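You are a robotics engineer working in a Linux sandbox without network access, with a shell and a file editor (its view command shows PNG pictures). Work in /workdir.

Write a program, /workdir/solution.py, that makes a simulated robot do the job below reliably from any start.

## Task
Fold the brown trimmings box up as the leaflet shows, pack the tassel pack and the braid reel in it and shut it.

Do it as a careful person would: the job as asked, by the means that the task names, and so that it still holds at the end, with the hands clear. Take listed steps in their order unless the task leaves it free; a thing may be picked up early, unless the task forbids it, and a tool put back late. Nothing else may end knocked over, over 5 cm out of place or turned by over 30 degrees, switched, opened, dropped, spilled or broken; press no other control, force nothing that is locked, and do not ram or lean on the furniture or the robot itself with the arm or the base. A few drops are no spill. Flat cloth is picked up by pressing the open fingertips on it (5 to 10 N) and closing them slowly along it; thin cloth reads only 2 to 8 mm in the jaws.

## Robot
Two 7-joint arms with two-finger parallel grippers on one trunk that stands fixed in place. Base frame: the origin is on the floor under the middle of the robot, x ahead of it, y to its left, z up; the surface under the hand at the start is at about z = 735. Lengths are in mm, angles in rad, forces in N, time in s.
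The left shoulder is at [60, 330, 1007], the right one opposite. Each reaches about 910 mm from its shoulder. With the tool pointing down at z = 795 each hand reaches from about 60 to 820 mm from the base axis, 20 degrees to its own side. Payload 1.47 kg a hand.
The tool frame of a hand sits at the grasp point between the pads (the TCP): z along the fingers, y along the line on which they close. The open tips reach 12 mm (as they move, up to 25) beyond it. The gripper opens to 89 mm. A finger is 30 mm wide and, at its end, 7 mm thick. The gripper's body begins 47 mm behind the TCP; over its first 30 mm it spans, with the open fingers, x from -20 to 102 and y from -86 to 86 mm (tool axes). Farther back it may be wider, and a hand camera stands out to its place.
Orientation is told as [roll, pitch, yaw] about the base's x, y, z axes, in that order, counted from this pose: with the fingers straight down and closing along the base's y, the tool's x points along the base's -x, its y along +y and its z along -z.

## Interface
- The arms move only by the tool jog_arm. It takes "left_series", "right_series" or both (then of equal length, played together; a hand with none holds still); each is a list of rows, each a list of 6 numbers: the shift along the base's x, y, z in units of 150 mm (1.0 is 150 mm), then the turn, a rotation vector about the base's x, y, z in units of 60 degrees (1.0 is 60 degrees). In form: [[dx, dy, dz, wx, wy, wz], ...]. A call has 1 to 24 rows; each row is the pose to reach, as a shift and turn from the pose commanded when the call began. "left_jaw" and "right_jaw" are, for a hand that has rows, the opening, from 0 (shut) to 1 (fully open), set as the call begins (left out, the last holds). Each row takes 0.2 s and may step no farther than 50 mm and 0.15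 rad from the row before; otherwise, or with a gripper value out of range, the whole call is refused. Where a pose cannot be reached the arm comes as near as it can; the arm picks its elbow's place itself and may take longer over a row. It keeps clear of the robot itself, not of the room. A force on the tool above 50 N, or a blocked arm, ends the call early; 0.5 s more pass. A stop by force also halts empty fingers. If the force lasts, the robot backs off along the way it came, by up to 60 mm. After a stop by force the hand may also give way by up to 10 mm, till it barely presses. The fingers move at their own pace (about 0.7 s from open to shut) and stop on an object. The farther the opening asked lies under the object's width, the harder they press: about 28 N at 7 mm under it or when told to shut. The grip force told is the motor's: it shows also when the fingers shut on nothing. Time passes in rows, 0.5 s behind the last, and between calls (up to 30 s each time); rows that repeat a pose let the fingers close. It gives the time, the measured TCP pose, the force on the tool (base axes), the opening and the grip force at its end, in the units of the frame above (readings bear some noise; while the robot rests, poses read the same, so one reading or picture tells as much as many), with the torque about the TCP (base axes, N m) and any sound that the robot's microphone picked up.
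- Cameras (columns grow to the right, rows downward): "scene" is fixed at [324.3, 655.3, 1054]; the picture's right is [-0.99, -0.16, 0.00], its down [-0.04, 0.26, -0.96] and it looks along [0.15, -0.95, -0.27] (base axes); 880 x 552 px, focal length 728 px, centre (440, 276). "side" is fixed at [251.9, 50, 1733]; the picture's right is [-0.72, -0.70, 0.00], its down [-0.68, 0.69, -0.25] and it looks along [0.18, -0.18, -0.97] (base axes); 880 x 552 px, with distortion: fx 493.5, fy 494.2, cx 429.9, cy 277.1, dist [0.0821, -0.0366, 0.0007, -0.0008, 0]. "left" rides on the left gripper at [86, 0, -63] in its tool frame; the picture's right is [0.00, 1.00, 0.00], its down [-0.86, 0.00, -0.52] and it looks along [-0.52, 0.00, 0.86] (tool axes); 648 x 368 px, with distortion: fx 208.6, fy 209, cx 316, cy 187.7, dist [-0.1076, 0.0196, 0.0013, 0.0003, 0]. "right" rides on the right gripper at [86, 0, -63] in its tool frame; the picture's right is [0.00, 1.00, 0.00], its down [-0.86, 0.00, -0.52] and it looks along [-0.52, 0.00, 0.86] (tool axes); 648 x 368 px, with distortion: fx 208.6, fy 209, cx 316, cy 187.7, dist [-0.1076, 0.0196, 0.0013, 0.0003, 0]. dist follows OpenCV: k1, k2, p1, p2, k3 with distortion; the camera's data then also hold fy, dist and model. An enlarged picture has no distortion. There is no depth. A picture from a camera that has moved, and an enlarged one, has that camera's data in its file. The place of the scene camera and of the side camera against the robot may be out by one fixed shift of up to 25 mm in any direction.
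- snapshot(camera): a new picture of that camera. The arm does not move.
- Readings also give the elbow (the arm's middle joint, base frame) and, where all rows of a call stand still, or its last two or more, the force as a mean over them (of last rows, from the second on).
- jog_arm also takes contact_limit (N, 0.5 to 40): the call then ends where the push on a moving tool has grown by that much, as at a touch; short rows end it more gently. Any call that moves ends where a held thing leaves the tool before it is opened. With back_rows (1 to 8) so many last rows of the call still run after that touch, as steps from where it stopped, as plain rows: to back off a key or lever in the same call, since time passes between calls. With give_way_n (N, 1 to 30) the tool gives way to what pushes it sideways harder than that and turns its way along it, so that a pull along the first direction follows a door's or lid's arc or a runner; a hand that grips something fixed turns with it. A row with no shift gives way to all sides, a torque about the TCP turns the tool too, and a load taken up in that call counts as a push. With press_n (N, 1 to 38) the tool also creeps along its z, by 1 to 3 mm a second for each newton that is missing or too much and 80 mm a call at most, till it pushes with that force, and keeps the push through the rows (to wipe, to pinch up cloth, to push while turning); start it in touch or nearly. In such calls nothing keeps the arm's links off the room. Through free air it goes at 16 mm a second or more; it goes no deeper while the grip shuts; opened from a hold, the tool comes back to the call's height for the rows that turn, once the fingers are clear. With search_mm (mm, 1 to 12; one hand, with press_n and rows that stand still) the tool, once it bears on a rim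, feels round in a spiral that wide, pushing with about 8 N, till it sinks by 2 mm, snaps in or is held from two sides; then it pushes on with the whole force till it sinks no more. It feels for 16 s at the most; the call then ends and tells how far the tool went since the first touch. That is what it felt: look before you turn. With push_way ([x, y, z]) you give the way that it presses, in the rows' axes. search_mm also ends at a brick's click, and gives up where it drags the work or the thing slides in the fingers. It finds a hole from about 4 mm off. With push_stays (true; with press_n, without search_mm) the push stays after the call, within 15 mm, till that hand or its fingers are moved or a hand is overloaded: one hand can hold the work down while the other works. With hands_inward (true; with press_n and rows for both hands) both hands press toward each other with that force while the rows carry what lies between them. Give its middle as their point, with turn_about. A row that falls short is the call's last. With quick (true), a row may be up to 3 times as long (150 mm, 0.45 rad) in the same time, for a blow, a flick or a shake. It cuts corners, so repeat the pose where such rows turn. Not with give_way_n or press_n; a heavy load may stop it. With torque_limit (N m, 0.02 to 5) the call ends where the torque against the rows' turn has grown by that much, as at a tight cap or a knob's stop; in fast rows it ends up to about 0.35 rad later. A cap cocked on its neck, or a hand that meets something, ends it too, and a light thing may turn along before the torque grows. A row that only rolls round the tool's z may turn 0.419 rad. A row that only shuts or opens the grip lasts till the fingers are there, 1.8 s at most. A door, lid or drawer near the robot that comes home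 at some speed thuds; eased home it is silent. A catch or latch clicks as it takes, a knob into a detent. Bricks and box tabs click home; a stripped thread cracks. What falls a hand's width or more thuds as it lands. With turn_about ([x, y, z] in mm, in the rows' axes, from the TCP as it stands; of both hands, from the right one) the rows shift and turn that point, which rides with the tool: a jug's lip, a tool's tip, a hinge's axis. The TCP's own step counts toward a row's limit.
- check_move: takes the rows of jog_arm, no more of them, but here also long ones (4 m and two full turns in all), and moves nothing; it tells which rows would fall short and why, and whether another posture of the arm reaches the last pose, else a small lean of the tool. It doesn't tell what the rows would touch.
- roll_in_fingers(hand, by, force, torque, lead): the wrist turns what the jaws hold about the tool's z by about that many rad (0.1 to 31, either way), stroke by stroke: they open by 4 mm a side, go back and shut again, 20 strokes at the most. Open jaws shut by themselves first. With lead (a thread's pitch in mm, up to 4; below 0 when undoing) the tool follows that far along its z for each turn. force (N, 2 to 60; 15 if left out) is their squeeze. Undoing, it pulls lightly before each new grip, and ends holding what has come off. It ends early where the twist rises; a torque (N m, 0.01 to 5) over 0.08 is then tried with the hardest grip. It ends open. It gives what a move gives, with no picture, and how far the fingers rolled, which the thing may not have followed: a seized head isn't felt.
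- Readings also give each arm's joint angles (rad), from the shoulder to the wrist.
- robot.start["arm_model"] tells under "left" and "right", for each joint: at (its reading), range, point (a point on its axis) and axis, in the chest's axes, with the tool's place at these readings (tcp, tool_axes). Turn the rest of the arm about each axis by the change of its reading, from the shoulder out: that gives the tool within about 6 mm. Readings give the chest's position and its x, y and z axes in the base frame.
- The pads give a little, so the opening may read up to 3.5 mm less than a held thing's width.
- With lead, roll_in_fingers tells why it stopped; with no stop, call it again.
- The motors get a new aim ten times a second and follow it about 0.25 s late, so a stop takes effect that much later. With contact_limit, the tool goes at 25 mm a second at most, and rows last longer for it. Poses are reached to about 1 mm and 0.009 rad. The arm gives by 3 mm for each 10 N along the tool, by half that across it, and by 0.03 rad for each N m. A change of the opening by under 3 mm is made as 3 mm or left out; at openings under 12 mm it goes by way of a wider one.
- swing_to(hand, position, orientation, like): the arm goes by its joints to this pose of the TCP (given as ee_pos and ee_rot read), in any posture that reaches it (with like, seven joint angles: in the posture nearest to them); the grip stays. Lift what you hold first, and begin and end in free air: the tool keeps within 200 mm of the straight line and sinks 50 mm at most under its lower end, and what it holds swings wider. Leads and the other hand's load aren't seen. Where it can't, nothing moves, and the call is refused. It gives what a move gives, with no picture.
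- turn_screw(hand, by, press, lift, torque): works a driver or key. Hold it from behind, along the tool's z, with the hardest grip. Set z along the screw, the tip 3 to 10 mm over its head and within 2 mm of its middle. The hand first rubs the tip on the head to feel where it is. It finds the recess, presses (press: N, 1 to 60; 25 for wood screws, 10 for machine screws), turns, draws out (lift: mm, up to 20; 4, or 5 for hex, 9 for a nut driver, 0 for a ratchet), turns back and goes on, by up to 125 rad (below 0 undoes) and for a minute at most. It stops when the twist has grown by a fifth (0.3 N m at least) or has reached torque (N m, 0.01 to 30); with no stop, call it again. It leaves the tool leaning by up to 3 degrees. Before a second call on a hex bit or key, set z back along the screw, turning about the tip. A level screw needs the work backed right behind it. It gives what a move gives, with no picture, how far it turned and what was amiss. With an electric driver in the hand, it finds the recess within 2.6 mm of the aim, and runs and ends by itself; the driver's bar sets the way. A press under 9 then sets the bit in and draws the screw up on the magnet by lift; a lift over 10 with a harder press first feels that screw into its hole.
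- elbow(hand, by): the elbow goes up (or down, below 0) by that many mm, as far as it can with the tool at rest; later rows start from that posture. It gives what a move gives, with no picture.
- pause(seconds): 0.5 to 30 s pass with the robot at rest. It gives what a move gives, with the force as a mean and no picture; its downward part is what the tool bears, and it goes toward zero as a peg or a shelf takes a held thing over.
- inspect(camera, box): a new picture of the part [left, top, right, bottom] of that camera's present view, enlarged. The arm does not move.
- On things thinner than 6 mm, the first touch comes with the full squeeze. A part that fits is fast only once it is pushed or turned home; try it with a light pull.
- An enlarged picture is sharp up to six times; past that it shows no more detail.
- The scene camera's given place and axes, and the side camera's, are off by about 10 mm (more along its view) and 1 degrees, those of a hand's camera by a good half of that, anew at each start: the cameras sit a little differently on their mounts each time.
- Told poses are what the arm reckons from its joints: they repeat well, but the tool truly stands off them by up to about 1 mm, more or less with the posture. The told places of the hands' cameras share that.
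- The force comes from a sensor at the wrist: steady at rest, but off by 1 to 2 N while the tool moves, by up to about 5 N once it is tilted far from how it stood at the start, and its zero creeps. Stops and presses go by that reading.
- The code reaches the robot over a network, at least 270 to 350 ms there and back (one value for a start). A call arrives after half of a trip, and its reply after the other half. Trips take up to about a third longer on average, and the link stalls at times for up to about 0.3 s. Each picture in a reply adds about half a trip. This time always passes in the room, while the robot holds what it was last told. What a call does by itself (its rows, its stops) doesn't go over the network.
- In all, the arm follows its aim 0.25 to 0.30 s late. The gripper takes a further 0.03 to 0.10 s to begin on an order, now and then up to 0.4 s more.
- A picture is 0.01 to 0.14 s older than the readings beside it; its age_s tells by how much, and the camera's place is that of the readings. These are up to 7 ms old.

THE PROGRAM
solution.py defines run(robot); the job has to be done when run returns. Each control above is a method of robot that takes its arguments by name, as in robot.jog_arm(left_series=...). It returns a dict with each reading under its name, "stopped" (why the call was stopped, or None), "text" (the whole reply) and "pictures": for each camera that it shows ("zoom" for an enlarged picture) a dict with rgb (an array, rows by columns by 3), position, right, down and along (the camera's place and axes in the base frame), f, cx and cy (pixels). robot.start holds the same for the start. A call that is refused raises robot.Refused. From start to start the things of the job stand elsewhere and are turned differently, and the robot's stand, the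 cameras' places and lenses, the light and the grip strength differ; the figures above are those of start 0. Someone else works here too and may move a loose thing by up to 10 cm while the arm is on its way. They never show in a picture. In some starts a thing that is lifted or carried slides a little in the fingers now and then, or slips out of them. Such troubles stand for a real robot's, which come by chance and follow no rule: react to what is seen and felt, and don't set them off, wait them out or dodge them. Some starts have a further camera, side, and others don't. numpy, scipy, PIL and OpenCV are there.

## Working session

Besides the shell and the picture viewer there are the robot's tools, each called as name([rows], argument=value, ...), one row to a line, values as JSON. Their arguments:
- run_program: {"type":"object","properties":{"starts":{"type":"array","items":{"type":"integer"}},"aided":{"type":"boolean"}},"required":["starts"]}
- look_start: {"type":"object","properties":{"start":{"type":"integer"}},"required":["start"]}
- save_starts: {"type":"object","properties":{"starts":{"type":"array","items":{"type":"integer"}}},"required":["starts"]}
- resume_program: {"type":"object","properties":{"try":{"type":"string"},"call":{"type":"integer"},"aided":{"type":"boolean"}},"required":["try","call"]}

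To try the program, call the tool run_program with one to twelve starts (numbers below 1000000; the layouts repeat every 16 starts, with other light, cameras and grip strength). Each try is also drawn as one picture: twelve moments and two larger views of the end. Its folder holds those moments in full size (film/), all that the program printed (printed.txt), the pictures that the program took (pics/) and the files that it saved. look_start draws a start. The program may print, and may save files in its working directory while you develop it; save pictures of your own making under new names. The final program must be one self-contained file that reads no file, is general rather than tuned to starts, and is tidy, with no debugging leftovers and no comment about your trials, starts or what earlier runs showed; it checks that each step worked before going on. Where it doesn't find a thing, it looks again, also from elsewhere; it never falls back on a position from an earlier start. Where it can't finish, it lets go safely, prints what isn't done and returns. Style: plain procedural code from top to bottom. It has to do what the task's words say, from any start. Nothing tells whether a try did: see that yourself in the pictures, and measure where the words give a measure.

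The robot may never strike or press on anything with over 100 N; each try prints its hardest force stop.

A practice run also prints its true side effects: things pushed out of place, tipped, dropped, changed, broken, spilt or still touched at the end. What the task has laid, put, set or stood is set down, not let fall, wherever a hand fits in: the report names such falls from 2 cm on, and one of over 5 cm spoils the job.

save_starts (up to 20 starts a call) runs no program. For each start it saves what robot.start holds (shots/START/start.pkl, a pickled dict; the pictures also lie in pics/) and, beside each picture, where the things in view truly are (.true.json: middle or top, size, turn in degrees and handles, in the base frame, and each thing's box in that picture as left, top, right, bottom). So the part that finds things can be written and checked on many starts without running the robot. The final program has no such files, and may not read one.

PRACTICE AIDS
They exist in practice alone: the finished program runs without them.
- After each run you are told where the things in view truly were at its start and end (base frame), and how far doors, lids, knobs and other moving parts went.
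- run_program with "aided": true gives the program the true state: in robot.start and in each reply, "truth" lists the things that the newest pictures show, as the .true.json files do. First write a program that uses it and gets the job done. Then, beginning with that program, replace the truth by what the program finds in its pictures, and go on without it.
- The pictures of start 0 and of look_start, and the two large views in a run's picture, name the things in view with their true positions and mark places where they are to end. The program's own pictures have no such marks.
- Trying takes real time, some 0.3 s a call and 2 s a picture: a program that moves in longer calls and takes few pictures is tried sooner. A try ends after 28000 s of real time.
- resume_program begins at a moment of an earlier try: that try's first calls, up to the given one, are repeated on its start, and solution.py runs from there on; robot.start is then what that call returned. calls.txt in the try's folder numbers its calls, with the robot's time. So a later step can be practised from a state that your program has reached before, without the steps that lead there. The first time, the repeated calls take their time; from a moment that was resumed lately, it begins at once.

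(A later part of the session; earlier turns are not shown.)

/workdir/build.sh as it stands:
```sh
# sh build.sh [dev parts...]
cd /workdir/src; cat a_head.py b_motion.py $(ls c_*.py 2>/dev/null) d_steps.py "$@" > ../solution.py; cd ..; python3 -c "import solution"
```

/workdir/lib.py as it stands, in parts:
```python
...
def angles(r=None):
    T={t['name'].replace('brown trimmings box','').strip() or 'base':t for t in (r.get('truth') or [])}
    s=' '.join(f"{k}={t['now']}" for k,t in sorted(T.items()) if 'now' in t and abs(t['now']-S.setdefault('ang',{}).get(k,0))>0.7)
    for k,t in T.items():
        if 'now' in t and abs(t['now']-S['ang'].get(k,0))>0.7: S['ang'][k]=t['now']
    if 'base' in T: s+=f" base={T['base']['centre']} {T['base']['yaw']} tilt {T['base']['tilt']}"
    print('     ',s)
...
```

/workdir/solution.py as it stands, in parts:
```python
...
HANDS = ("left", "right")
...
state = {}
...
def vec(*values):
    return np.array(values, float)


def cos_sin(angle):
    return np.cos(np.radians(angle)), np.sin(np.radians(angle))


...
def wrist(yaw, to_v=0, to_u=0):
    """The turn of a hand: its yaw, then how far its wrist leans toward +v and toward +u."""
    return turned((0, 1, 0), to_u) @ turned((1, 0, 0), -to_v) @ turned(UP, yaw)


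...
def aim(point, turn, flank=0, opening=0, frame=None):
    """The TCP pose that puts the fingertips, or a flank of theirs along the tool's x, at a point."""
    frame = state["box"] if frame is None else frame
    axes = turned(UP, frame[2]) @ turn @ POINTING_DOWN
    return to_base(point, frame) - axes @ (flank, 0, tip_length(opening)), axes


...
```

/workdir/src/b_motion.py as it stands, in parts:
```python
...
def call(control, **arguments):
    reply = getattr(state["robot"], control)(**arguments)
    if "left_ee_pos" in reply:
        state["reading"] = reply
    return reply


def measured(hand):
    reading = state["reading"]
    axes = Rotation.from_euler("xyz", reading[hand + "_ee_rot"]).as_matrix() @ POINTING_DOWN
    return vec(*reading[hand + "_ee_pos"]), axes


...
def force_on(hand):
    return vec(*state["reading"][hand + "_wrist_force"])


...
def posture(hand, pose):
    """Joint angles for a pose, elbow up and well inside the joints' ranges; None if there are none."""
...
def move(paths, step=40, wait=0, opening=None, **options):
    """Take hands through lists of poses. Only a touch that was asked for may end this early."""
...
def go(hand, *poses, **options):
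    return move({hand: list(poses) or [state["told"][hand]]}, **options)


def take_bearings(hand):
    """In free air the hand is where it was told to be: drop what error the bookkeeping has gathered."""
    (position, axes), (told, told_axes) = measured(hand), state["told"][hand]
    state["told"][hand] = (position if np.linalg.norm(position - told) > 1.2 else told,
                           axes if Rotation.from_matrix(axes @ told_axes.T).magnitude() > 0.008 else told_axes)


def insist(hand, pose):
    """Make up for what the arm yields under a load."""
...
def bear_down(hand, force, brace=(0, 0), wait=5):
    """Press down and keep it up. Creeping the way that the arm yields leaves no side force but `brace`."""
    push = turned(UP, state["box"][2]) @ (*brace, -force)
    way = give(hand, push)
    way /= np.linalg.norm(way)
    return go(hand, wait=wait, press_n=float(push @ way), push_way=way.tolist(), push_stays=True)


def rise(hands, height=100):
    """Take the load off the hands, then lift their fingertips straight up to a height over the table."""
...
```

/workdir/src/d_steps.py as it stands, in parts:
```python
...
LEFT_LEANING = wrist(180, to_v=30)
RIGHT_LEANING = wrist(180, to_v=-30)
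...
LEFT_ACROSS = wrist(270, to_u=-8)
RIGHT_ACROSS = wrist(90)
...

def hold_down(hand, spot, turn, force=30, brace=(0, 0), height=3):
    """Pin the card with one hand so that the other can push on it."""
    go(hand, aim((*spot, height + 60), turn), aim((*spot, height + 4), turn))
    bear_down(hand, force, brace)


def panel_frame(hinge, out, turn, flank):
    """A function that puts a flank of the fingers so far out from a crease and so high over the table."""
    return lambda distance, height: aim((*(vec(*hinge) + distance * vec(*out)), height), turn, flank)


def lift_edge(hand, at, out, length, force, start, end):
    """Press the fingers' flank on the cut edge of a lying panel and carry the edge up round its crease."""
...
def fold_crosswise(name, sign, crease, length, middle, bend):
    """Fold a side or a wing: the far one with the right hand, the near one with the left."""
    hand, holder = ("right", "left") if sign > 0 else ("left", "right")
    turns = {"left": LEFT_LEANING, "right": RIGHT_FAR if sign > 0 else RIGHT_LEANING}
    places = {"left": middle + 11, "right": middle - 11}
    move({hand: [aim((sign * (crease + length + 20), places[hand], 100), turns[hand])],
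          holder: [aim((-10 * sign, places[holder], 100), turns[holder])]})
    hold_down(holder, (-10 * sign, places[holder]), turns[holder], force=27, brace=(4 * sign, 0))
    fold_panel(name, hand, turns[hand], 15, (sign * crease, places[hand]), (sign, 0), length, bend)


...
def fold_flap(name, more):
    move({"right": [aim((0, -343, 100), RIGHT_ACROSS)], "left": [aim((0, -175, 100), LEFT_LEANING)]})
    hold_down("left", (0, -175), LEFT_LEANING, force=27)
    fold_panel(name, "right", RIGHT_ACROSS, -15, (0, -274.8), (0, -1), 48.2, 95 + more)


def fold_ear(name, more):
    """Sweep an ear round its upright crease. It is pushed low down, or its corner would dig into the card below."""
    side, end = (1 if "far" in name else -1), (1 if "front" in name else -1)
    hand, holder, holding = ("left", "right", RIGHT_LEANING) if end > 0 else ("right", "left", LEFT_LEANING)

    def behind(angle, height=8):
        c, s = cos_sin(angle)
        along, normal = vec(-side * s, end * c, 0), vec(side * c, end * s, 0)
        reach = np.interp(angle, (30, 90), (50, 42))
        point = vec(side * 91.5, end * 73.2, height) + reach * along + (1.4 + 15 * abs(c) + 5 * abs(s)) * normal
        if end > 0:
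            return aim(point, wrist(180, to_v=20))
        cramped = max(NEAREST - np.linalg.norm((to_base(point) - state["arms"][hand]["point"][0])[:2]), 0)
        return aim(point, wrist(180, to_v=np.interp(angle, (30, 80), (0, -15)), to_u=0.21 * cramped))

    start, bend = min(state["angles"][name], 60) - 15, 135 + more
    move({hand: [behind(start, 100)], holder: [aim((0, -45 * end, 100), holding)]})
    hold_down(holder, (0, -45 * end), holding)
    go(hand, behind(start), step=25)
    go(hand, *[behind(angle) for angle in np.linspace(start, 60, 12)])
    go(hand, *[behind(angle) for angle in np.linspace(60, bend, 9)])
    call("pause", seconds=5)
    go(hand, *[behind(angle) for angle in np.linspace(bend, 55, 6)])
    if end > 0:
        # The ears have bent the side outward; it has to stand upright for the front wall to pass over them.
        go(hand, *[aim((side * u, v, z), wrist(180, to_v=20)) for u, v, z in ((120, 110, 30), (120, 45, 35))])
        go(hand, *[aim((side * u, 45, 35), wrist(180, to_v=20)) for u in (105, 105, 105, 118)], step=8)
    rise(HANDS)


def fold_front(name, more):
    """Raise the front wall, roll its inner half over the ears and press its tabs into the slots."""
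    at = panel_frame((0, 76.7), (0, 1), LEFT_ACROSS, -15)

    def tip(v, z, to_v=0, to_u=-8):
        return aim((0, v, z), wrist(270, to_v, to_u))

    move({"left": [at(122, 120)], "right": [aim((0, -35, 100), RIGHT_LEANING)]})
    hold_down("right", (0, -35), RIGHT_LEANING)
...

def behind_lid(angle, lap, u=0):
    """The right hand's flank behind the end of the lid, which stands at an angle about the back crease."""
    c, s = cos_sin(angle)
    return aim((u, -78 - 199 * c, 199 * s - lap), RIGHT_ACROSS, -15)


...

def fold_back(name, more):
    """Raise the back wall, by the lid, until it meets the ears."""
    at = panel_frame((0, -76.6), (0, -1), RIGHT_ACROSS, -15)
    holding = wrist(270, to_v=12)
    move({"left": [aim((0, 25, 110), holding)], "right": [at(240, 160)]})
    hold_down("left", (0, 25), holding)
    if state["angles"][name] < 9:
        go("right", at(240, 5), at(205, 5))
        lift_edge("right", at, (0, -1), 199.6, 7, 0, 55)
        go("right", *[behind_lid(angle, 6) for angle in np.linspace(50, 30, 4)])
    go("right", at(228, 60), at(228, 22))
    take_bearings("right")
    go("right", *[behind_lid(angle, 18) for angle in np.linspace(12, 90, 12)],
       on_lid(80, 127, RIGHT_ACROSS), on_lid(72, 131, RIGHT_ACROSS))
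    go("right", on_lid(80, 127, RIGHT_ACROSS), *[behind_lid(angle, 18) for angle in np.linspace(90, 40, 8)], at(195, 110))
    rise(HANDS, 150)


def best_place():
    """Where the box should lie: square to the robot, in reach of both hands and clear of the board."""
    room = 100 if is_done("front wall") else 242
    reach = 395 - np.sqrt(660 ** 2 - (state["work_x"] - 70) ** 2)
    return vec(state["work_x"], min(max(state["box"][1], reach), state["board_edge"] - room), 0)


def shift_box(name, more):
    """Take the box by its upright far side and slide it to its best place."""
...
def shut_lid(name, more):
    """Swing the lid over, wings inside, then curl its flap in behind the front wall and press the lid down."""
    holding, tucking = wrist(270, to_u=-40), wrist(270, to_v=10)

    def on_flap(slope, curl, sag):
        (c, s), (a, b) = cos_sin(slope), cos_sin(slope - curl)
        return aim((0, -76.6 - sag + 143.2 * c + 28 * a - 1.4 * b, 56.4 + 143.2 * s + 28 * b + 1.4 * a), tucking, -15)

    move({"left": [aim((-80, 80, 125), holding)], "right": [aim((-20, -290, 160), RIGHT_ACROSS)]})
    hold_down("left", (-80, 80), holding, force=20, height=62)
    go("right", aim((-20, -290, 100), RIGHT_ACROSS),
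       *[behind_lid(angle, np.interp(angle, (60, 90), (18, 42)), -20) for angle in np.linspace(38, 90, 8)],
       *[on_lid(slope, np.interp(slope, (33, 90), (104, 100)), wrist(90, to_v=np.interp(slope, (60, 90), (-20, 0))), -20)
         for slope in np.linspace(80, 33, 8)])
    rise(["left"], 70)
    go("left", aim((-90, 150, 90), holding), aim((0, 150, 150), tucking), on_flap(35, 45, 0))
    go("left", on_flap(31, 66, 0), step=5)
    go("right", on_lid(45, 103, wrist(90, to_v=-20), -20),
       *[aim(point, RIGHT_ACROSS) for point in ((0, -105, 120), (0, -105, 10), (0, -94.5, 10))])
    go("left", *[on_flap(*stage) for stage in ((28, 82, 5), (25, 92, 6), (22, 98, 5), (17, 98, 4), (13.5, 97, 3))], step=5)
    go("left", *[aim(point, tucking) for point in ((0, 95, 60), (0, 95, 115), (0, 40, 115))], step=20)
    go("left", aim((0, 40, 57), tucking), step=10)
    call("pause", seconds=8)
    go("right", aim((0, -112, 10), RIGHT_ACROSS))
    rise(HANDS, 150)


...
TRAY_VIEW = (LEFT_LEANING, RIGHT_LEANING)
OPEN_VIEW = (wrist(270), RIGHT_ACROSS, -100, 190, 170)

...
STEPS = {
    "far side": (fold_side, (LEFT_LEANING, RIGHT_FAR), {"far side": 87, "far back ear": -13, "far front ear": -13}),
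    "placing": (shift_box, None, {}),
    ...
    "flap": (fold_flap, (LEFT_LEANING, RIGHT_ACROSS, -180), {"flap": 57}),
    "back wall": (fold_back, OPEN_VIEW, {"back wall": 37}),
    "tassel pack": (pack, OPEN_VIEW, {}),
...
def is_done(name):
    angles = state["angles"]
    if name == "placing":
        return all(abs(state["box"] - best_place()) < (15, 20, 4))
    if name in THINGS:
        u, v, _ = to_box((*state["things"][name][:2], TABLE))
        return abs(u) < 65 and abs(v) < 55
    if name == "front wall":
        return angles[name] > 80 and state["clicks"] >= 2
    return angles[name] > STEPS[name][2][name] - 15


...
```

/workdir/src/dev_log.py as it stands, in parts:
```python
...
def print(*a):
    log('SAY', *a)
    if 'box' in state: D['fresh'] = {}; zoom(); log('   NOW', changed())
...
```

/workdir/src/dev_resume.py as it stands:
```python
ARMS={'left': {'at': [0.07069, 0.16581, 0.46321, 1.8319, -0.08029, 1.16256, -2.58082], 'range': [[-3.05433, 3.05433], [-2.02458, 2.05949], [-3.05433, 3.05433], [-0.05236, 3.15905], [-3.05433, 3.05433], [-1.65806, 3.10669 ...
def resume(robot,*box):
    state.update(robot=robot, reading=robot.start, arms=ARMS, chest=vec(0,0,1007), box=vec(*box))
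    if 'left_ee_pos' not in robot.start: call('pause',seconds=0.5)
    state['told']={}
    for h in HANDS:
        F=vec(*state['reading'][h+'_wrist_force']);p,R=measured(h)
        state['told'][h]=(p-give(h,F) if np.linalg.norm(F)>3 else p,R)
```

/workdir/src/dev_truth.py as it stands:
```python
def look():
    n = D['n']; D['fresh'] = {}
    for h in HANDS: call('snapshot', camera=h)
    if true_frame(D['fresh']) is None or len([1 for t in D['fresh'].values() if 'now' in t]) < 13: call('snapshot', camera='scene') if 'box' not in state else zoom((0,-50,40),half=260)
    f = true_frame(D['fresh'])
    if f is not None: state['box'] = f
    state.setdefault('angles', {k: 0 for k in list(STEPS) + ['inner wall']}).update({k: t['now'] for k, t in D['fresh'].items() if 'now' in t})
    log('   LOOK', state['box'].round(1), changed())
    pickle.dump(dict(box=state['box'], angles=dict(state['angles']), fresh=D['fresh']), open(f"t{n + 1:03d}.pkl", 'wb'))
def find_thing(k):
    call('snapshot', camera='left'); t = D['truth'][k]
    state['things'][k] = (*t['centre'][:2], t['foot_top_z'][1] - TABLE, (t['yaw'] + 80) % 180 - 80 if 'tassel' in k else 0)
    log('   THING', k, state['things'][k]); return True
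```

```bash
cd /workdir && for n in 21 30 17 31; do echo == $n; sed '/fold_front/,$d' runs/032_start$n/log.txt | grep -E "LOOK.*=|SAY|NOW" | sed 's/  */ /g; s/ wall=/=/g;s/far /f./g;s/near /n./g;s/back ear/be/g;s/front ear/fe/g'| cut -c1-150; done; sed -n '/fold_front/,$p' runs/032_start17/log.txt | sed '/fold_wing/,$d' | grep -v "stand_by\|swing_to\|hold_down" | sed 's/work.fold_front://; s/fold_front.//; s/the force on the tool passed.*//' | cut -c1-120; grep -B8 -A3 "passed its" runs/032_start21/log.txt | cut -c1-160; grep fold_ear runs/032_start21/log.txt | tail -11 | cut -c1-120
```

```text
== 21
 LOOK [ 333.9 -138.2 15. ] f.be=-16.3 f.fe=-16.4 f.side=88.0
 LOOK [ 388.8 -153.2 -0. ] n.be=-15.7 n.fe=-15.7 n.side=87.8
 LOOK [ 387.8 -152.4 0.2] f.be=79.5 f.side=85.2
SAY n.be: a move was stopped: stopped in row 12 (left hand): the force on the tool passed its limit at 50 N (the readings are from after the stop); th
 NOW n.be=37.8 n.side=90.9
 LOOK [ 389.4 -151.6 0.3] n.be=20.1 n.side=87.6
 LOOK [ 389.4 -151.4 0.3] n.be=80.9 n.side=85.7
 LOOK [ 388.6 -151.4 0.3] f.fe=79.0 f.side=88.7
 LOOK [ 388.6 -151.4 0.3] n.fe=78.6 n.side=88.6
== 30
 LOOK [ 531.9 -236.3 0.8] f.be=-17.1 f.fe=-17.1 f.side=88.3
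 LOOK [ 516.2 -272. 0. ] n.be=-13.0 n.fe=-13.0 n.side=87.2
 LOOK [ 515.2 -271.2 0. ] f.be=78.1 f.side=85.5
 LOOK [ 514.2 -270.4 0.2] n.be=79.5 n.side=85.4
SAY f.fe: a pose was out of reach
 NOW f.fe=78.3
SAY lifting the left hand: a pose was out of reach
 NOW 
 LOOK [ 513.4 -270.2 0.2] n.fe=79.2 n.side=87.9
== 17
 LOOK [ 443. -253.4 -13.6] f.be=-13.4 f.fe=-13.4 f.side=87.3
 LOOK [ 459.4 -229.6 -0.3] n.be=-15.0 n.fe=-15.0 n.side=87.8
 LOOK [ 459.4 -229.6 -0.3] f.be=77.7 f.side=85.1
 LOOK [ 459.2 -229. 0. ] n.be=79.6 n.side=85.4
 LOOK [ 458.6 -229. -0.2] f.fe=78.7 f.side=88.1
 LOOK [ 458.2 -229. 0. ] n.fe=78.5 n.side=88.5
== 31
 LOOK [ 337.1 -109.6 8.4] f.be=-18.0 f.fe=-18.1 f.side=88.4
 LOOK [ 392.2 -110.2 0. ] n.be=-13.7 n.fe=-13.7 n.side=87.5
 LOOK [ 391.6 -109.4 0.3] f.be=79.2 f.side=85.4
 LOOK [ 391.6 -108.6 0.3] n.be=78.8 n.side=85.0
 LOOK [ 390.8 -108.6 0.2] f.fe=78.1 f.side=89.2
 LOOK [ 390.4 -109. 0.2] n.fe=78.1 n.side=88.2
[132] 263s  L[-0.1,212.7,120.5] F[0,0,0] R[0.2,-35.0,99.3] F[0,1,0] 
[135] 269s  L[-0.0,213.3,40.0] F[0,0,0] R[-0.9,-34.8,3.4] F[0,-1,30] 
[136] 270s lift_edge: L[0.4,211.8,5.6] F[0,0,0] R[-0.9,-34.8,3.5] F[0,-1,30] 
[137] 272s lift_edge/press: L[-0.1,211.7,1.1] F[-1,0,3] R[-0.9,-34.8,3.4] F[0,-1,29] 
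[138] 274s lift_edge: L[0.4,205.2,1.2] F[0,5,6] R[-0.9,-34.7,3.5] F[0,-1,29] 
[139] 275s lift_edge: L[0.3,205.2,1.3] F[0,8,3] R[-0.9,-34.8,3.5] F[0,-1,29] 
[140] 276s lift_edge: L[0.4,205.1,1.4] F[-1,10,3] R[-0.9,-34.8,3.5] F[0,-1,29] 
[141] 282s lift_edge: L[0.5,169.3,80.4] F[0,4,2] R[-0.9,-32.9,3.4] F[0,-2,30] 
[142] 283s  L[-0.1,213.3,10.3] F[0,0,0] R[-1.0,-33.0,3.5] F[1,-1,30] 
[143] 287s  L[-0.0,92.8,96.6] F[1,1,1] R[-0.9,-33.1,3.5] F[1,-1,30] 
[144] 289s  L[3.3,32.5,68.1] F[-1,7,11] R[-0.9,-33.1,3.5] F[2,-1,29] 
[145] 292s  L[-1.1,23.1,29.6] F[-1,-2,3] R[-1.0,-33.1,3.5] F[1,-1,30] 
[146] 295s  L[-2.3,44.9,21.2] F[1,-12,1] R[-1.5,-31.3,3.2] F[-1,1,31] 
[147] 296s insist: L[-1.6,54.2,16.9] F[-2,-8,3] R[-0.9,-32.8,3.2] F[0,1,30] 
[148] 297s insist: L[0.6,55.1,14.8] F[-2,-7,2] R[-0.9,-32.7,3.2] F[0,1,30] 
[149] 298s insist: L[0.9,55.1,14.7] F[-2,-4,0] R[-0.9,-32.7,3.2] F[0,1,30] 
[150] 301s  L[3.3,54.7,16.3] F[2,-5,1] R[-0.9,-32.7,3.2] F[-1,1,30] 
[151] 304s bear_down: L[2.1,55.1,11.3] F[6,-15,29] R[-0.9,-32.5,3.2] F[0,1,30] heard: click, click
[152] 306s rise: L[4.0,55.3,24.3] F[0,-3,0] R[-0.9,-32.4,3.2] F[-1,1,30] 
[153] 308s  L[0.1,74.5,61.4] F[0,0,0] R[-1.0,-32.4,3.2] F[-1,1,30] 
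[154] 311s bear_down: L[0.2,73.1,58.6] F[-1,-1,33] R[-0.9,-32.4,3.2] F[0,1,29] 
[155] 313s rise: L[-1.8,75.4,94.6] F[0,0,-1] R[-3.2,-32.4,97.9] F[0,1,0] 
   LOOK [ 457.2 -226.2    0. ]  far front ear=89.6 front wall=89.5 inner wall=93.8 near front ear=89.6 wall top=85.5
[160] 317s shift_box/travel: L[-33.6,270.7,157.6] F[1,0,0] R[92.5,-27.7,133.7] F[0,1,1] 
[163] 326s work/shift_box: R[91.4,0.2,81.8] F[0,0,0] w49.9 
[164] 328s work/shift_box: R[90.8,-0.2,23.7] F[0,0,0] w49.9 
[165] 329s work/shift_box: R[91.3,-0.2,22.2] F[0,0,1] w2.9 
[166] 332s work/shift_box: R[94.7,88.3,22.2] F[0,0,0] w2.9 
[167] 334s work/shift_box: R[91.4,-0.2,22.8] F[0,0,0] w40.0 
[168] 336s shift_box/rise: R[90.8,-0.2,129.8] F[0,1,0] w40.0 
   LOOK [ 459.8 -137.6    0.2]  far side=89.8
[82] 159s work/fold_ear: L[-0.2,45.3,3.2] F[0,3,32] R[61.2,-111.3,8.2] F[0,0,0] 
[83] 161s fold_ear/rise: L[-2.2,49.0,96.7] F[0,1,0] R[60.8,-110.3,100.1] F[0,0,0] 
[84] 163s stand_by/travel: L[0.5,109.4,159.2] F[0,1,0] R[-0.1,-109.5,160.2] F[0,0,0] 
   LOOK [ 387.8 -152.4    0.2]  far back ear=79.5 far side=85.2
[88] 166s work/fold_ear: L[0.5,44.5,99.7] F[0,1,0] R[-131.2,-107.1,99.9] F[0,0,0] 
[89] 168s fold_ear/hold_down: L[1.0,43.7,6.5] F[0,1,0] 
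[90] 170s hold_down/bear_down: L[0.3,45.1,3.3] F[0,4,31] 
[91] 172s work/fold_ear: L[0.3,45.1,3.3] F[-1,5,32] R[-132.0,-106.4,8.2] F[0,0,0] LIM q4=179 
[92] 174s work/fold_ear: R[-73.4,-121.3,8.4] F[1,-1,1] stopped in row 12 (left hand): the force on the tool passed its limit at 50 N (the readings are from afte
SAY near back ear: a move was stopped: stopped in row 12 (left hand): the force on the tool passed its limit at 50 N (the readings are from after the stop); the
   NOW  near back ear=37.8 near side=90.9
[94] 177s let_go/rise: L[1.4,44.9,4.8] F[-1,2,3] R[-75.3,-121.0,129.7] F[0,0,0] 
[95] 179s let_go/rise: L[7.4,43.6,146.8] F[0,1,-1] 
[124] 240s fold_ear/rise: L[118.3,44.4,100.6] F[0,1,-1] R[-1.3,-45.1,99.4] F[1,0,0] 
[129] 244s work/fold_ear: L[-130.8,108.2,100.2] F[0,1,0] R[0.1,-44.6,99.8] F[0,0,0] 
[130] 246s fold_ear/hold_down: R[0.5,-44.8,7.0] F[0,0,0] 
[132] 250s work/fold_ear: L[-130.6,107.2,8.8] F[0,1,0] R[-0.5,-45.4,2.9] F[0,-1,32] 
[133] 253s work/fold_ear: L[-57.9,108.0,8.4] F[-1,1,-1] R[-0.5,-45.4,2.9] F[1,-1,31] 
[134] 256s work/fold_ear: L[-50.6,54.6,8.9] F[0,2,-1] R[-0.5,-45.4,2.9] F[1,-1,30] 
[135] 262s work/fold_ear pause: R[-0.5,-45.3,2.9] F[1,-1,31] 
[136] 264s work/fold_ear: L[-60.8,112.0,8.8] F[0,1,-1] R[-0.5,-45.3,2.9] F[1,-1,31] 
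[137] 265s work/fold_ear: L[-120.3,45.3,35.5] F[0,1,0] R[-0.5,-45.3,2.9] F[1,-1,31] 
[138] 267s work/fold_ear: L[-118.0,45.3,35.4] F[0,1,-1] R[-0.5,-45.3,2.9] F[1,-1,31] 
[139] 269s fold_ear/rise: L[-116.8,46.1,100.7] F[0,1,0] R[-2.6,-46.1,100.2] F[0,0,0] 
```

```bash
cd /workdir && python3 - <<'EOF'
s=open('src/d_steps.py').read()
a=s.index('def fold_front');b=s.index('def behind_lid')
s=s[:a]+'''def at_front(v, z, lean=-8):
    """The left hand's pose for work on the front wall; the fingertips span 30 mm across the wall."""
    return aim((0, v, z), wrist(270, to_u=lean))


def raise_front():
    """Lift the lying front wall so far that the fingers can get behind it."""
    at = panel_frame((0, 76.7), (0, 1), LEFT_ACROSS, -15)
    hold_down("right", (0, -42), RIGHT_LEANING, brace=(0, 4))
    for _ in range(3):
        go("left", at(122, 40))
        lift_edge("left", at, (0, 1), 115.1, 9, 0, 45)
        go("left", at(122, 90))
        look()
        if state["angles"]["front wall"] > 9:
            rise(["right"], 20)
            return
    raise RuntimeError("its edge slips off the fingers")


def roll_over():
    """Stand the front wall up and bend its inner half down into the box.

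    The fingers shift inward only while they ride on the very end of the card. Dragged under more load,
    the wall would wedge itself between the sides.
    """
    bends = [state["angles"][name] for name in ("wall top", "inner wall")]
    go("left", at_front(214, 75), at_front(214, 10))
    take_bearings("left")
    if sum(bends) < 70:
        go("left", *[at_front(93 + 115 * c, 115 * s - 16) for c, s in zip(*cos_sin(np.linspace(13, 90, 12)))])
        go("left", at_front(69, 101), at_front(48, 88), at_front(36, 78), at_front(16, 74), step=10)
        go("left", at_front(17, 58), at_front(21, 40), at_front(32, 25), step=5)
    else:
        end = 76.7 + vec(55, 6.7, 53.4) @ cos_sin(np.cumsum([51, *bends]))[0]
        go("left", at_front(150, 10), at_front(95, 35), at_front(140, 40), at_front(140, 110), at_front(end, 110), step=20)
        go("left", at_front(end - 3, 80), at_front(52, 57), at_front(43, 47), at_front(35, 37), at_front(34, 26), step=5)
    if np.linalg.norm(force_on("left")) < 1.5:
        raise RuntimeError("its inner half slipped off the fingers")
    go("left", at_front(42, 19), at_front(55, 16), step=3)


def press_tabs_home():
    """Lean the hand along the wall: its body then presses on the top while the fingers keep the inner half in."""
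    lean = -27 if posture("left", at_front(30, 17, 32)) is None else 27
    insist("left", at_front(53, 17))
    strain = state["told"]["left"][0] - at_front(53, 17)[0]
    go("left", *[(position + strain, axes) for position, axes in (at_front(53, 17, part) for part in np.linspace(-8, lean, 8))])
    for force in (30, 34, 37):
        try:
            bear_down("left", force, brace=(0, 4), wait=8)
        except RuntimeError:
            go("left", at_front(55, 15, lean))
        if state["clicks"] >= 2:
            break
    rise(["left"], 25)
    go("left", at_front(45, 30, lean), at_front(45, 75))
    if state["clicks"] < 2:
        go("left", at_front(73, 75))
        if go("left", at_front(73, 52), contact_limit=5)["stopped"]:
            bear_down("left", 36, wait=10)


def fold_front(name, more):
    """Raise the front wall, roll its inner half over the ears and press its tabs into the slots."""
    move({"left": [at_front(214, 120)], "right": [aim((0, -42, 100), RIGHT_LEANING)]})
    if state["angles"][name] <= 9:
        raise_front()
    hold_down("right", (0, -42), RIGHT_LEANING, force=28, brace=(0, -5))
    pinned = measured("right")[0]
    roll_over()
    state["box"] = state["box"] + (measured("right")[0] - pinned) * (1, 1, 0)
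    press_tabs_home()
    rise(HANDS)


'''+s[b:]
a=s.index('def fold_back');b=s.index('def best_place')
s=s[:a]+'''def fold_back(name, more):
    """Take the lid by its flap and raise the back wall with it until it meets the ears."""

    def grip(angles, distance=26):
        directions = np.cumsum(angles)
        out, up = vec(55, 144.2, distance) @ np.transpose(cos_sin(directions))
        return aim((0, -76.6 - out, 1.4 + up), wrist(180, to_v=max(directions[2] - 90, -35)))

    start = [state["angles"][panel] for panel in ("back wall", "lid", "flap")]
    upright, at_rest = (91, 4, 22), (38, 0, 57)
    move({"left": [aim((0, -25, 110), LEFT_LEANING)], "right": [grip(start, 140)]})
    hold_down("left", (0, -25), LEFT_LEANING)
    go("right", grip(start, 70), opening=32, wait=2)
    go("right", grip(start), step=15)
    go("right", opening=0)
    try:
        go("right", *[grip(angles) for angles in np.linspace(start, upright, 20)], wait=4)
        call("pause", seconds=4)
        go("right", *[grip(angles) for angles in np.linspace(upright, at_rest, 12)])
    finally:
        go("right", opening=32)
    go("right", grip(at_rest, 75), step=20)
    rise(["left"], 150)


'''+s[b:]
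s=s.replace("def hold_down(hand, spot, turn, force=30,","def hold_down(hand, spot, turn, force=25,")
s=s.replace("force=27, brace=(4 * sign, 0))","brace=(6 * sign, 0))").replace("LEFT_LEANING, force=27)","LEFT_LEANING, brace=(0, -6))")
s=s.replace("hold_down(holder, (0, -45 * end), holding)","hold_down(holder, (0, -45 * end), holding, force=20)")
s=s.replace("aim((side * u, v, z), wrist(180, to_v=20))","aim((side * u, v, z), wrist(180, to_v=35))").replace("aim((side * u, 45, 35), wrist(180, to_v=20))","aim((side * u, 55, 35), wrist(180, to_v=35))").replace("(120, 45, 35))","(120, 55, 35))")
s=s.replace('''aim((-20, -290, 100), RIGHT_ACROSS),
       *[behind_lid(angle, np.interp(angle, (60, 90), (18, 42)), -20) for angle in np.linspace(38, 90, 8)]''','''aim((-20, -300, 55), RIGHT_ACROSS),
       *[behind_lid(angle, np.interp(angle, (60, 90), (30, 42)), -20) for angle in np.linspace(25, 90, 9)]''').replace("aim((-20, -290, 160)","aim((-20, -300, 160)")
s=s.replace('''    if name == "front wall":
        return angles[name] > 80 and state["clicks"] >= 2
''','')
s=s.replace('''"back wall": (fold_back, OPEN_VIEW,''','''"back wall": (fold_back, (*TRAY_VIEW, -180),''')
s=s.replace("OPEN_VIEW = (wrist(270), RIGHT_ACROSS, -100, 190, 170)","OPEN_VIEW = (wrist(270), RIGHT_ACROSS, -120, 200, 200)")
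open('src/d_steps.py','w').write(s)
s=open('src/b_motion.py').read()
s=s.replace('''        state["reading"] = reply
''','''        state["reading"] = reply
    state["clicks"] += sum(line.count("click") for line in reply["text"].splitlines() if line.startswith("heard"))
''')
open('src/b_motion.py','w').write(s)
EOF
sed -i 's/box=vec(\*box))/box=vec(*box), clicks=0, things={})/' src/dev_resume.py
sed -i "s/list(STEPS) + \['inner wall'\]/list(STEPS) + ['inner wall', 'wall top']/" src/dev_truth.py
sh build.sh dev_log.py dev_truth.py; grep -B1 -A1 "out of reach" runs/032_start30/log.txt | cut -c1-280 | head -5; cat > k2.py <<'EOF'
from solution import *
from builtins import print
state.update(arms=ARMS,chest=vec(0,0,1007))
state['box']=vec(514,-270,0)
for p,l in (((120,45,35),20),((120,55,35),35),((118,55,100),35),((118,55,130),35),((131,108,8),20),((131,108,100),20)):
    q=posture('left',aim(p,wrist(180,to_v=l)));print(p,l,None if q is None else np.degrees(q).round())
EOF
python3 k2.py
```

```text
[110] 235s work/fold_ear: L[62.5,111.9,7.7] F[0,0,0] R[-0.1,-45.4,3.2] F[0,-2,29] 
[111] 236s work/fold_ear: L[118.8,67.6,32.9] F[-1,0,0] R[-0.1,-45.4,3.2] F[0,-2,30] left hand out of reach, approached as far as the arm can: row 4 (row 4: the arm is stretched; short by 22.0 mm and 0.0 rad)
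SAY far front ear: a pose was out of reach
   NOW  far front ear=78.3
[113] 239s let_go/rise: L[118.5,68.6,100.0] F[0,0,0] R[-0.1,-45.4,3.2] F[0,-2,30] left hand out of reach, approached as far as the arm can: row 5 (row 5: the arm is stretched; short by 32.0 mm and 0.0 rad)Traceback (most recent call last):
  File "/workdir/k2.py", line 3, in <module>
    state.update(arms=ARMS,chest=vec(0,0,1007))
                      ^^^^
NameError: name 'ARMS' is not defined
```

```bash
cd /workdir && sed -i "2a exec(open('src/dev_resume.py').readline())" k2.py && sed -i 's/for p,l in .*/for p,l,m in (((120,45,35),20,0),((120,55,35),35,0),((120,65,38),35,-12),((118,65,100),35,-12),((118,65,130),35,-12),((131,108,8),20,0),((131,108,100),20,0),((139,101,100),20,0),((131,108,100),30,0)):/; s/to_v=l)/to_v=l,to_u=m)/' k2.py && python3 k2.py; grep -A6 "^\[10[34]\]" runs/032_start30/log.txt | cut -c1-130 | head -8
```

```text
(120, 45, 35) 20 None
(120, 55, 35) 35 [37. 65.  0. 54. 40. 46. 12.]
(120, 65, 38) 35 [40. 57.  0. 71. 45. 28. -0.]
(118, 65, 100) 35 [40. 50.  0. 73. 40. 31.  6.]
(118, 65, 130) 35 [39. 47.  0. 73. 37. 34.  9.]
(131, 108, 8) 20 [36. 69.  0. 47. 20. 54. 25.]
(131, 108, 100) 20 [35. 62.  0. 44. 18. 63. 28.]
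(139, 101, 100) 20 [35. 70.  0. 29. 17. 70. 31.]
(131, 108, 100) 30 [33. 55.  0. 60. 32. 52. 16.]
[103] 214s work/fold_ear: L[132.7,107.4,99.8] F[0,-1,1] R[0.0,-44.8,99.4] F[0,0,-1] 
[104] 216s fold_ear/hold_down: R[-0.3,-45.5,5.8] F[-1,0,-1] 
[105] 218s hold_down/bear_down: R[-0.0,-45.6,3.3] F[0,-2,30] 
[106] 220s work/fold_ear: L[132.6,106.6,8.9] F[-1,0,0] R[-0.0,-45.6,3.3] F[0,-2,30] 
[107] 224s work/fold_ear: L[59.6,107.9,8.7] F[0,1,0] R[-0.0,-45.5,3.3] F[0,-2,30] 
[108] 226s work/fold_ear: L[51.3,55.2,8.3] F[-1,1,0] R[-0.1,-45.5,3.3] F[0,-2,30] 
[109] 232s work/fold_ear pause: R[-0.1,-45.5,3.3] F[0,-2,30] 
[110] 235s work/fold_ear: L[62.5,111.9,7.7] F[0,0,0] R[-0.1,-45.4,3.2] F[0,-2,29] 
```

run_program(starts=[46,47,38,19], aided=true)

```text
start 46: the program ran to its end; ended at 647 s after 326 calls; force stops 0; side effects: none; picture: runs/033_start46/film.png
truly, at the start (base frame, mm): brown trimmings box middle [532.0, -237.0, 736.0], turned -179.0 degrees; tassel pack middle [514.0, 132.0, 752.0], turned -14.0 degrees; brown trimmings box inside top [532.0, -239.0, 738.0], turned -179.0 degrees; braid reel middle [482.0, 43.0, 752.0], turned -30.0 degrees; brown trimmings box right back ear middle [415.0, -341.0, 736.0], turned to 0.0 degrees (shut 90.0, open 0.0); trimmings board middle [499.0, 90.0, 739.0], turned -20.0 degrees; brown trimmings box right lid wing middle [427.0, -445.0, 736.0], turned to 0.0 degrees (shut 90.0, open 0.0); brown trimmings box back wall middle [534.0, -341.0, 736.0], turned to -0.0 degrees (shut 90.0, open 0.0); brown trimmings box right side middle [413.0, -239.0, 736.0], turned to -0.0 degrees (shut 90.0, open 0.0); brown trimmings box lid middle [535.0, -440.0, 736.0], turned to 0.0 degrees (shut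 90.0, open 0.0); brown trimmings box inner wall middle [530.0, -71.0, 736.0], turned to -0.0 degrees (shut 90.0, open 0.0); brown trimmings box lid flap middle [536.0, -535.0, 736.0], turned to 0.0 degrees (shut 90.0, open 0.0); brown trimmings box right front ear middle [412.0, -136.0, 736.0], turned to -0.0 degrees (shut 90.0, open 0.0); brown trimmings box wall top middle [530.0, -102.0, 736.0], turned to -0.0 degrees (shut 90.0, open 0.0); brown trimmings box left back ear middle [653.0, -338.0, 736.0], turned to 0.0 degrees (shut 90.0, open 0.0); brown trimmings box left lid wing middle [643.0, -442.0, 736.0], turned to 0.0 degrees (shut 90.0, open 0.0)
truly, at the end (base frame, mm): brown trimmings box middle [516.0, -128.0, 736.0], turned 180.0 degrees; tassel pack middle [516.0, -161.0, 746.0], turned 0.0 degrees; brown trimmings box inside top [516.0, -129.0, 738.0], turned 180.0 degrees; braid reel middle [516.0, -99.0, 746.0], turned -30.0 degrees; brown trimmings box wall top middle [517.0, -54.0, 792.0], turned to 75.9 degrees (shut 90.0, open 0.0); brown trimmings box lid middle [516.0, -135.0, 790.0], turned to 93.6 degrees (shut 90.0, open 0.0); brown trimmings box inner wall middle [517.0, -58.0, 766.0], turned to 103.2 degrees (shut 90.0, open 0.0); brown trimmings box lid flap middle [517.0, -62.0, 765.0], turned to 86.2 degrees (shut 90.0, open 0.0); brown trimmings box front wall middle [517.0, -51.0, 764.0], turned to 89.7 degrees (shut 90.0, open 0.0); brown trimmings box right front ear middle [455.0, -54.0, 764.0], turned to 89.6 degrees (shut 90.0, open 0.0); brown trimmings box left front ear middle [579.0, -55.0, 764.0], turned to 89.6 degrees (shut 90.0, open 0.0); brown trimmings box right lid wing middle [431.0, -131.0, 769.0], turned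 to 93.5 degrees (shut 90.0, open 0.0); brown trimmings box left lid wing middle [602.0, -132.0, 769.0], turned to 92.2 degrees (shut 90.0, open 0.0); brown trimmings box right side middle [425.0, -127.0, 764.0], turned to 89.5 degrees (shut 90.0, open 0.0); brown trimmings box left side middle [608.0, -128.0, 764.0], turned to 89.5 degrees (shut 90.0, open 0.0); brown trimmings box back wall middle [516.0, -205.0, 764.0], turned to 87.8 degrees (shut 90.0, open 0.0)
truly, parts that move: brown trimmings box right back ear turns from 90 (shut) to 0 (open) degrees: 0 at the start, -29.8 to 135.7 on the way, 89.5 at the end; brown trimmings box right lid wing turns from 90 (shut) to 0 (open) degrees: 0 at the start, 0 to 158.5 on the way, 93.5 at the end; brown trimmings box back wall turns from 90 (shut) to 0 (open) degrees: -0 at the start, -0.1 to 90.4 on the way, 87.8 at the end; brown trimmings box right side turns from 90 (shut) to 0 (open) degrees: -0 at the start, -0 to 147.4 on the way, 89.5 at the end; brown trimmings box lid turns from 90 (shut) to 0 (open) degrees: 0 at the start, -0.2 to 93.6 on the way, 93.6 at the end; brown trimmings box inner wall turns from 90 (shut) to 0 (open) degrees: -0 at the start, -0.9 to 121.5 on the way, 103.2 at the end; brown trimmings box lid flap turns from 90 (shut) to 0 (open) degrees: 0 at the start, 0 to 98.8 on the way, 86.2 at the end; brown trimmings box right front ear turns from 90 (shut) to 0 (open) degrees: -0 at the start, -29.8 to 134.1 on the way, 89.6 at the end

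start 47: the program ran to its end; ended at 631 s after 312 calls; force stops 0; side effects: none; picture: runs/033_start47/film.png
truly, at the start (base frame, mm): brown trimmings box middle [337.0, -110.0, 736.0], turned -172.0 degrees; tassel pack middle [381.0, 287.0, 752.0], turned 94.0 degrees; brown trimmings box inside top [337.0, -111.0, 738.0], turned -172.0 degrees; braid reel middle [476.0, 284.0, 752.0], turned 78.0 degrees; brown trimmings box left side middle [455.0, -92.0, 736.0], turned to -0.0 degrees (shut 90.0, open 0.0); brown trimmings box left front ear middle [440.0, 9.0, 736.0], turned to -0.0 degrees (shut 90.0, open 0.0); brown trimmings box left back ear middle [470.0, -194.0, 736.0], turned to 0.0 degrees (shut 90.0, open 0.0); brown trimmings box front wall middle [322.0, -7.0, 736.0], turned to -0.0 degrees (shut 90.0, open 0.0); brown trimmings box back wall middle [352.0, -213.0, 736.0], turned to -0.0 degrees (shut 90.0, open 0.0); brown trimmings box wall top middle [317.0, 24.0, 736.0], turned to -0.0 degrees (shut 90.0, open 0.0); brown trimmings box inner wall middle [313.0, 54.0, 736.0], turned to -0.0 degrees (shut 90.0, open 0.0); brown trimmings box left lid wing middle [474.0, -298.0, 736.0], turned to 0.0 degrees (shut 90.0, open 0.0); box folding leaflet middle [743.0, -71.0, 868.0], turned -78.0 degrees; brown trimmings box right side middle [219.0, -127.0, 736.0], turned to -0.0 degrees (shut 90.0, open 0.0); brown trimmings box lid middle [367.0, -311.0, 736.0], turned to 0.0 degrees (shut 90.0, open 0.0); trimmings board middle [426.0, 286.0, 739.0], turned 88.0 degrees
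truly, at the end (base frame, mm): brown trimmings box middle [389.0, -109.0, 736.0], turned 180.0 degrees; tassel pack middle [389.0, -141.0, 746.0], turned 0.0 degrees; brown trimmings box inside top [389.0, -110.0, 738.0], turned 180.0 degrees; braid reel middle [389.0, -81.0, 746.0], turned 75.0 degrees; brown trimmings box wall top middle [389.0, -35.0, 792.0], turned to 74.6 degrees (shut 90.0, open 0.0); brown trimmings box lid middle [389.0, -114.0, 789.0], turned to 92.9 degrees (shut 90.0, open 0.0); brown trimmings box inner wall middle [389.0, -39.0, 766.0], turned to 104.4 degrees (shut 90.0, open 0.0); brown trimmings box front wall middle [389.0, -32.0, 764.0], turned to 89.7 degrees (shut 90.0, open 0.0); brown trimmings box lid flap middle [389.0, -43.0, 763.0], turned to 87.1 degrees (shut 90.0, open 0.0); brown trimmings box left front ear middle [451.0, -35.0, 764.0], turned to 89.6 degrees (shut 90.0, open 0.0); brown trimmings box right front ear middle [327.0, -35.0, 764.0], turned to 89.6 degrees (shut 90.0, open 0.0); brown trimmings box right lid wing middle [304.0, -111.0, 768.0], turned to 95.4 degrees (shut 90.0, open 0.0); brown trimmings box left lid wing middle [474.0, -112.0, 768.0], turned to 93.4 degrees (shut 90.0, open 0.0); brown trimmings box left side middle [480.0, -109.0, 764.0], turned to 89.5 degrees (shut 90.0, open 0.0); brown trimmings box right side middle [297.0, -108.0, 764.0], turned to 89.5 degrees (shut 90.0, open 0.0); brown trimmings box back wall middle [388.0, -186.0, 764.0], turned to 89.0 degrees (shut 90.0, open 0.0)
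truly, parts that move: brown trimmings box left side turns from 90 (shut) to 0 (open) degrees: -0 at the start, -0 to 151 on the way, 89.5 at the end; brown trimmings box left front ear turns from 90 (shut) to 0 (open) degrees: -0 at the start, -44.6 to 133.9 on the way, 89.6 at the end; brown trimmings box left back ear turns from 90 (shut) to 0 (open) degrees: 0 at the start, -44.6 to 136.2 on the way, 89.5 at the end; brown trimmings box front wall turns from 90 (shut) to 0 (open) degrees: -0 at the start, -0 to 92.2 on the way, 89.7 at the end; brown trimmings box back wall turns from 90 (shut) to 0 (open) degrees: -0 at the start, -0.1 to 90.4 on the way, 89 at the end; brown trimmings box wall top turns from 90 (shut) to 0 (open) degrees: -0 at the start, -0 to 80.2 on the way, 74.6 at the end; brown trimmings box inner wall turns from 90 (shut) to 0 (open) degrees: -0 at the start, -0.6 to 121.4 on the way, 104.4 at the end; brown trimmings box left lid wing turns from 90 (shut) to 0 (open) degrees: 0 at the start, 0 to 156.8 on the way, 93.4 at the end

start 38: the program ran to its end; ended at 729 s after 346 calls; force stops 0; side effects: none; picture: runs/033_start38/film.png
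truly, at the start (base frame, mm): brown trimmings box middle [410.0, -179.0, 736.0], turned -146.0 degrees; tassel pack middle [372.0, 194.0, 752.0], turned 124.0 degrees; brown trimmings box inside top [411.0, -181.0, 738.0], turned -146.0 degrees; braid reel middle [456.0, 238.0, 752.0], turned 108.0 degrees; brown trimmings box back wall middle [469.0, -266.0, 736.0], turned to -0.0 degrees (shut 90.0, open 0.0); brown trimmings box lid middle [525.0, -347.0, 736.0], turned to 0.0 degrees (shut 90.0, open 0.0); brown trimmings box left back ear middle [567.0, -197.0, 736.0], turned to 0.0 degrees (shut 90.0, open 0.0); brown trimmings box right back ear middle [370.0, -331.0, 736.0], turned to 0.0 degrees (shut 90.0, open 0.0); trimmings board middle [412.0, 215.0, 739.0], turned 118.0 degrees; brown trimmings box left side middle [509.0, -112.0, 736.0], turned to -0.0 degrees (shut 90.0, open 0.0); brown trimmings box left lid wing middle [616.0, -289.0, 736.0], turned to 0.0 degrees (shut 90.0, open 0.0); brown trimmings box right side middle [312.0, -246.0, 736.0], turned to -0.0 degrees (shut 90.0, open 0.0); brown trimmings box right lid wing middle [438.0, -411.0, 736.0], turned to 0.0 degrees (shut 90.0, open 0.0); brown trimmings box front wall middle [352.0, -93.0, 736.0], turned to -0.0 degrees (shut 90.0, open 0.0); brown trimmings box left front ear middle [451.0, -28.0, 736.0], turned to -0.0 degrees (shut 90.0, open 0.0); brown trimmings box lid flap middle [578.0, -425.0, 736.0], turned to 0.0 degrees (shut 90.0, open 0.0)
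truly, at the end (base frame, mm): brown trimmings box middle [447.0, -121.0, 736.0], turned -171.0 degrees; tassel pack middle [451.0, -154.0, 746.0], turned -171.0 degrees; brown trimmings box inside top [447.0, -122.0, 738.0], turned -171.0 degrees; braid reel middle [442.0, -90.0, 746.0], turned 116.0 degrees; brown trimmings box wall top middle [436.0, -48.0, 792.0], turned to 78.6 degrees (shut 90.0, open 0.0); brown trimmings box lid middle [448.0, -128.0, 790.0], turned to 93.6 degrees (shut 90.0, open 0.0); brown trimmings box inner wall middle [436.0, -52.0, 766.0], turned to 100.6 degrees (shut 90.0, open 0.0); brown trimmings box lid flap middle [437.0, -56.0, 765.0], turned to 86.2 degrees (shut 90.0, open 0.0); brown trimmings box front wall middle [435.0, -45.0, 764.0], turned to 89.6 degrees (shut 90.0, open 0.0); brown trimmings box right front ear middle [374.0, -57.0, 764.0], turned to 89.6 degrees (shut 90.0, open 0.0); brown trimmings box left front ear middle [498.0, -39.0, 764.0], turned to 89.6 degrees (shut 90.0, open 0.0); brown trimmings box right lid wing middle [362.0, -138.0, 769.0], turned to 92.8 degrees (shut 90.0, open 0.0); brown trimmings box left lid wing middle [533.0, -112.0, 769.0], turned to 92.0 degrees (shut 90.0, open 0.0); brown trimmings box right side middle [356.0, -134.0, 764.0], turned to 89.5 degrees (shut 90.0, open 0.0); brown trimmings box left side middle [537.0, -107.0, 764.0], turned to 89.5 degrees (shut 90.0, open 0.0); brown trimmings box back wall middle [458.0, -197.0, 764.0], turned to 87.8 degrees (shut 90.0, open 0.0)
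truly, parts that move: brown trimmings box back wall turns from 90 (shut) to 0 (open) degrees: -0 at the start, -0.1 to 90.4 on the way, 87.8 at the end; brown trimmings box lid turns from 90 (shut) to 0 (open) degrees: 0 at the start, -0.3 to 93.6 on the way, 93.6 at the end; brown trimmings box left back ear turns from 90 (shut) to 0 (open) degrees: 0 at the start, -37.2 to 133.6 on the way, 89.6 at the end; brown trimmings box right back ear turns from 90 (shut) to 0 (open) degrees: 0 at the start, -29.7 to 135.3 on the way, 89.6 at the end; brown trimmings box left side turns from 90 (shut) to 0 (open) degrees: -0 at the start, -0 to 149.1 on the way, 89.5 at the end; brown trimmings box left lid wing turns from 90 (shut) to 0 (open) degrees: 0 at the start, 0 to 155.8 on the way, 92 at the end; brown trimmings box right side turns from 90 (shut) to 0 (open) degrees: -0 at the start, -0 to 147.3 on the way, 89.5 at the end; brown trimmings box right lid wing turns from 90 (shut) to 0 (open) degrees: 0 at the start, 0 to 157.9 on the way, 92.8 at the end

start 19: the program ran to its end; ended at 372 s after 200 calls; force stops 1, the hardest at 50 N; side effects: none; picture: runs/033_start19/film.png
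truly, at the start (base frame, mm): brown trimmings box middle [395.0, -239.0, 736.0], turned -166.0 degrees; tassel pack middle [330.0, 106.0, 752.0], turned 101.0 degrees; brown trimmings box inside top [395.0, -241.0, 738.0], turned -166.0 degrees; braid reel middle [425.0, 114.0, 752.0], turned 85.0 degrees; brown trimmings box back wall middle [421.0, -340.0, 736.0], turned to -0.0 degrees (shut 90.0, open 0.0); brown trimmings box lid middle [446.0, -436.0, 736.0], turned to 0.0 degrees (shut 90.0, open 0.0); brown trimmings box right lid wing middle [342.0, -466.0, 736.0], turned to 0.0 degrees (shut 90.0, open 0.0); brown trimmings box left lid wing middle [551.0, -412.0, 736.0], turned to 0.0 degrees (shut 90.0, open 0.0); brown trimmings box right back ear middle [305.0, -368.0, 736.0], turned to 0.0 degrees (shut 90.0, open 0.0); brown trimmings box left back ear middle [536.0, -309.0, 736.0], turned to 0.0 degrees (shut 90.0, open 0.0); brown trimmings box lid flap middle [469.0, -527.0, 736.0], turned to 0.0 degrees (shut 90.0, open 0.0); brown trimmings box right side middle [280.0, -269.0, 736.0], turned to -0.0 degrees (shut 90.0, open 0.0); brown trimmings box left side middle [510.0, -209.0, 736.0], turned to -0.0 degrees (shut 90.0, open 0.0); trimmings board middle [375.0, 110.0, 739.0], turned 95.0 degrees; brown trimmings box inner wall middle [354.0, -79.0, 736.0], turned to -0.0 degrees (shut 90.0, open 0.0); brown trimmings box front wall middle [369.0, -138.0, 736.0], turned to -0.0 degrees (shut 90.0, open 0.0)
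truly, at the end (base frame, mm): brown trimmings box middle [427.0, -207.0, 736.0], turned -179.0 degrees; tassel pack middle [330.0, 106.0, 752.0], turned 101.0 degrees; brown trimmings box inside top [427.0, -209.0, 738.0], turned -179.0 degrees; braid reel middle [425.0, 114.0, 752.0], turned 85.0 degrees; brown trimmings box inner wall middle [425.0, -111.0, 806.0], turned to 55.6 degrees (shut 90.0, open 0.0); brown trimmings box wall top middle [425.0, -94.0, 782.0], turned to 25.3 degrees (shut 90.0, open 0.0); brown trimmings box front wall middle [425.0, -112.0, 758.0], turned to 49.5 degrees (shut 90.0, open 0.0); brown trimmings box left back ear middle [492.0, -285.0, 765.0], turned to 78.6 degrees (shut 90.0, open 0.0); brown trimmings box right front ear middle [362.0, -133.0, 765.0], turned to 85.4 degrees (shut 90.0, open 0.0); brown trimmings box right back ear middle [364.0, -287.0, 765.0], turned to 79.4 degrees (shut 90.0, open 0.0); brown trimmings box left front ear middle [489.0, -131.0, 765.0], turned to 85.6 degrees (shut 90.0, open 0.0); brown trimmings box back wall middle [428.0, -311.0, 737.0], turned to 0.0 degrees (shut 90.0, open 0.0); brown trimmings box lid middle [430.0, -410.0, 737.0], turned to -0.0 degrees (shut 90.0, open 0.0); brown trimmings box right side middle [334.0, -209.0, 764.0], turned to 87.9 degrees (shut 90.0, open 0.0); brown trimmings box left side middle [519.0, -206.0, 764.0], turned to 88.2 degrees (shut 90.0, open 0.0); brown trimmings box left lid wing middle [538.0, -412.0, 737.0], turned to 0.0 degrees (shut 90.0, open 0.0)
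truly, parts that move: brown trimmings box back wall turns from 90 (shut) to 0 (open) degrees: -0 at the start, -0 to 0.2 on the way, 0 at the end; brown trimmings box lid turns from 90 (shut) to 0 (open) degrees: 0 at the start, -0.3 to 0 on the way, -0 at the end; brown trimmings box right lid wing turns from 90 (shut) to 0 (open) degrees: 0 at the start, 0 to 0 on the way, 0 at the end; brown trimmings box left lid wing turns from 90 (shut) to 0 (open) degrees: 0 at the start, 0 to 0 on the way, 0 at the end; brown trimmings box right back ear turns from 90 (shut) to 0 (open) degrees: 0 at the start, -33.9 to 137.3 on the way, 79.4 at the end; brown trimmings box left back ear turns from 90 (shut) to 0 (open) degrees: 0 at the start, -36.9 to 135.6 on the way, 78.6 at the end; brown trimmings box lid flap turns from 90 (shut) to 0 (open) degrees: 0 at the start, 0 to 0 on the way, 0 at the end; brown trimmings box right side turns from 90 (shut) to 0 (open) degrees: -0 at the start, -0 to 148.3 on the way, 87.9 at the end
```

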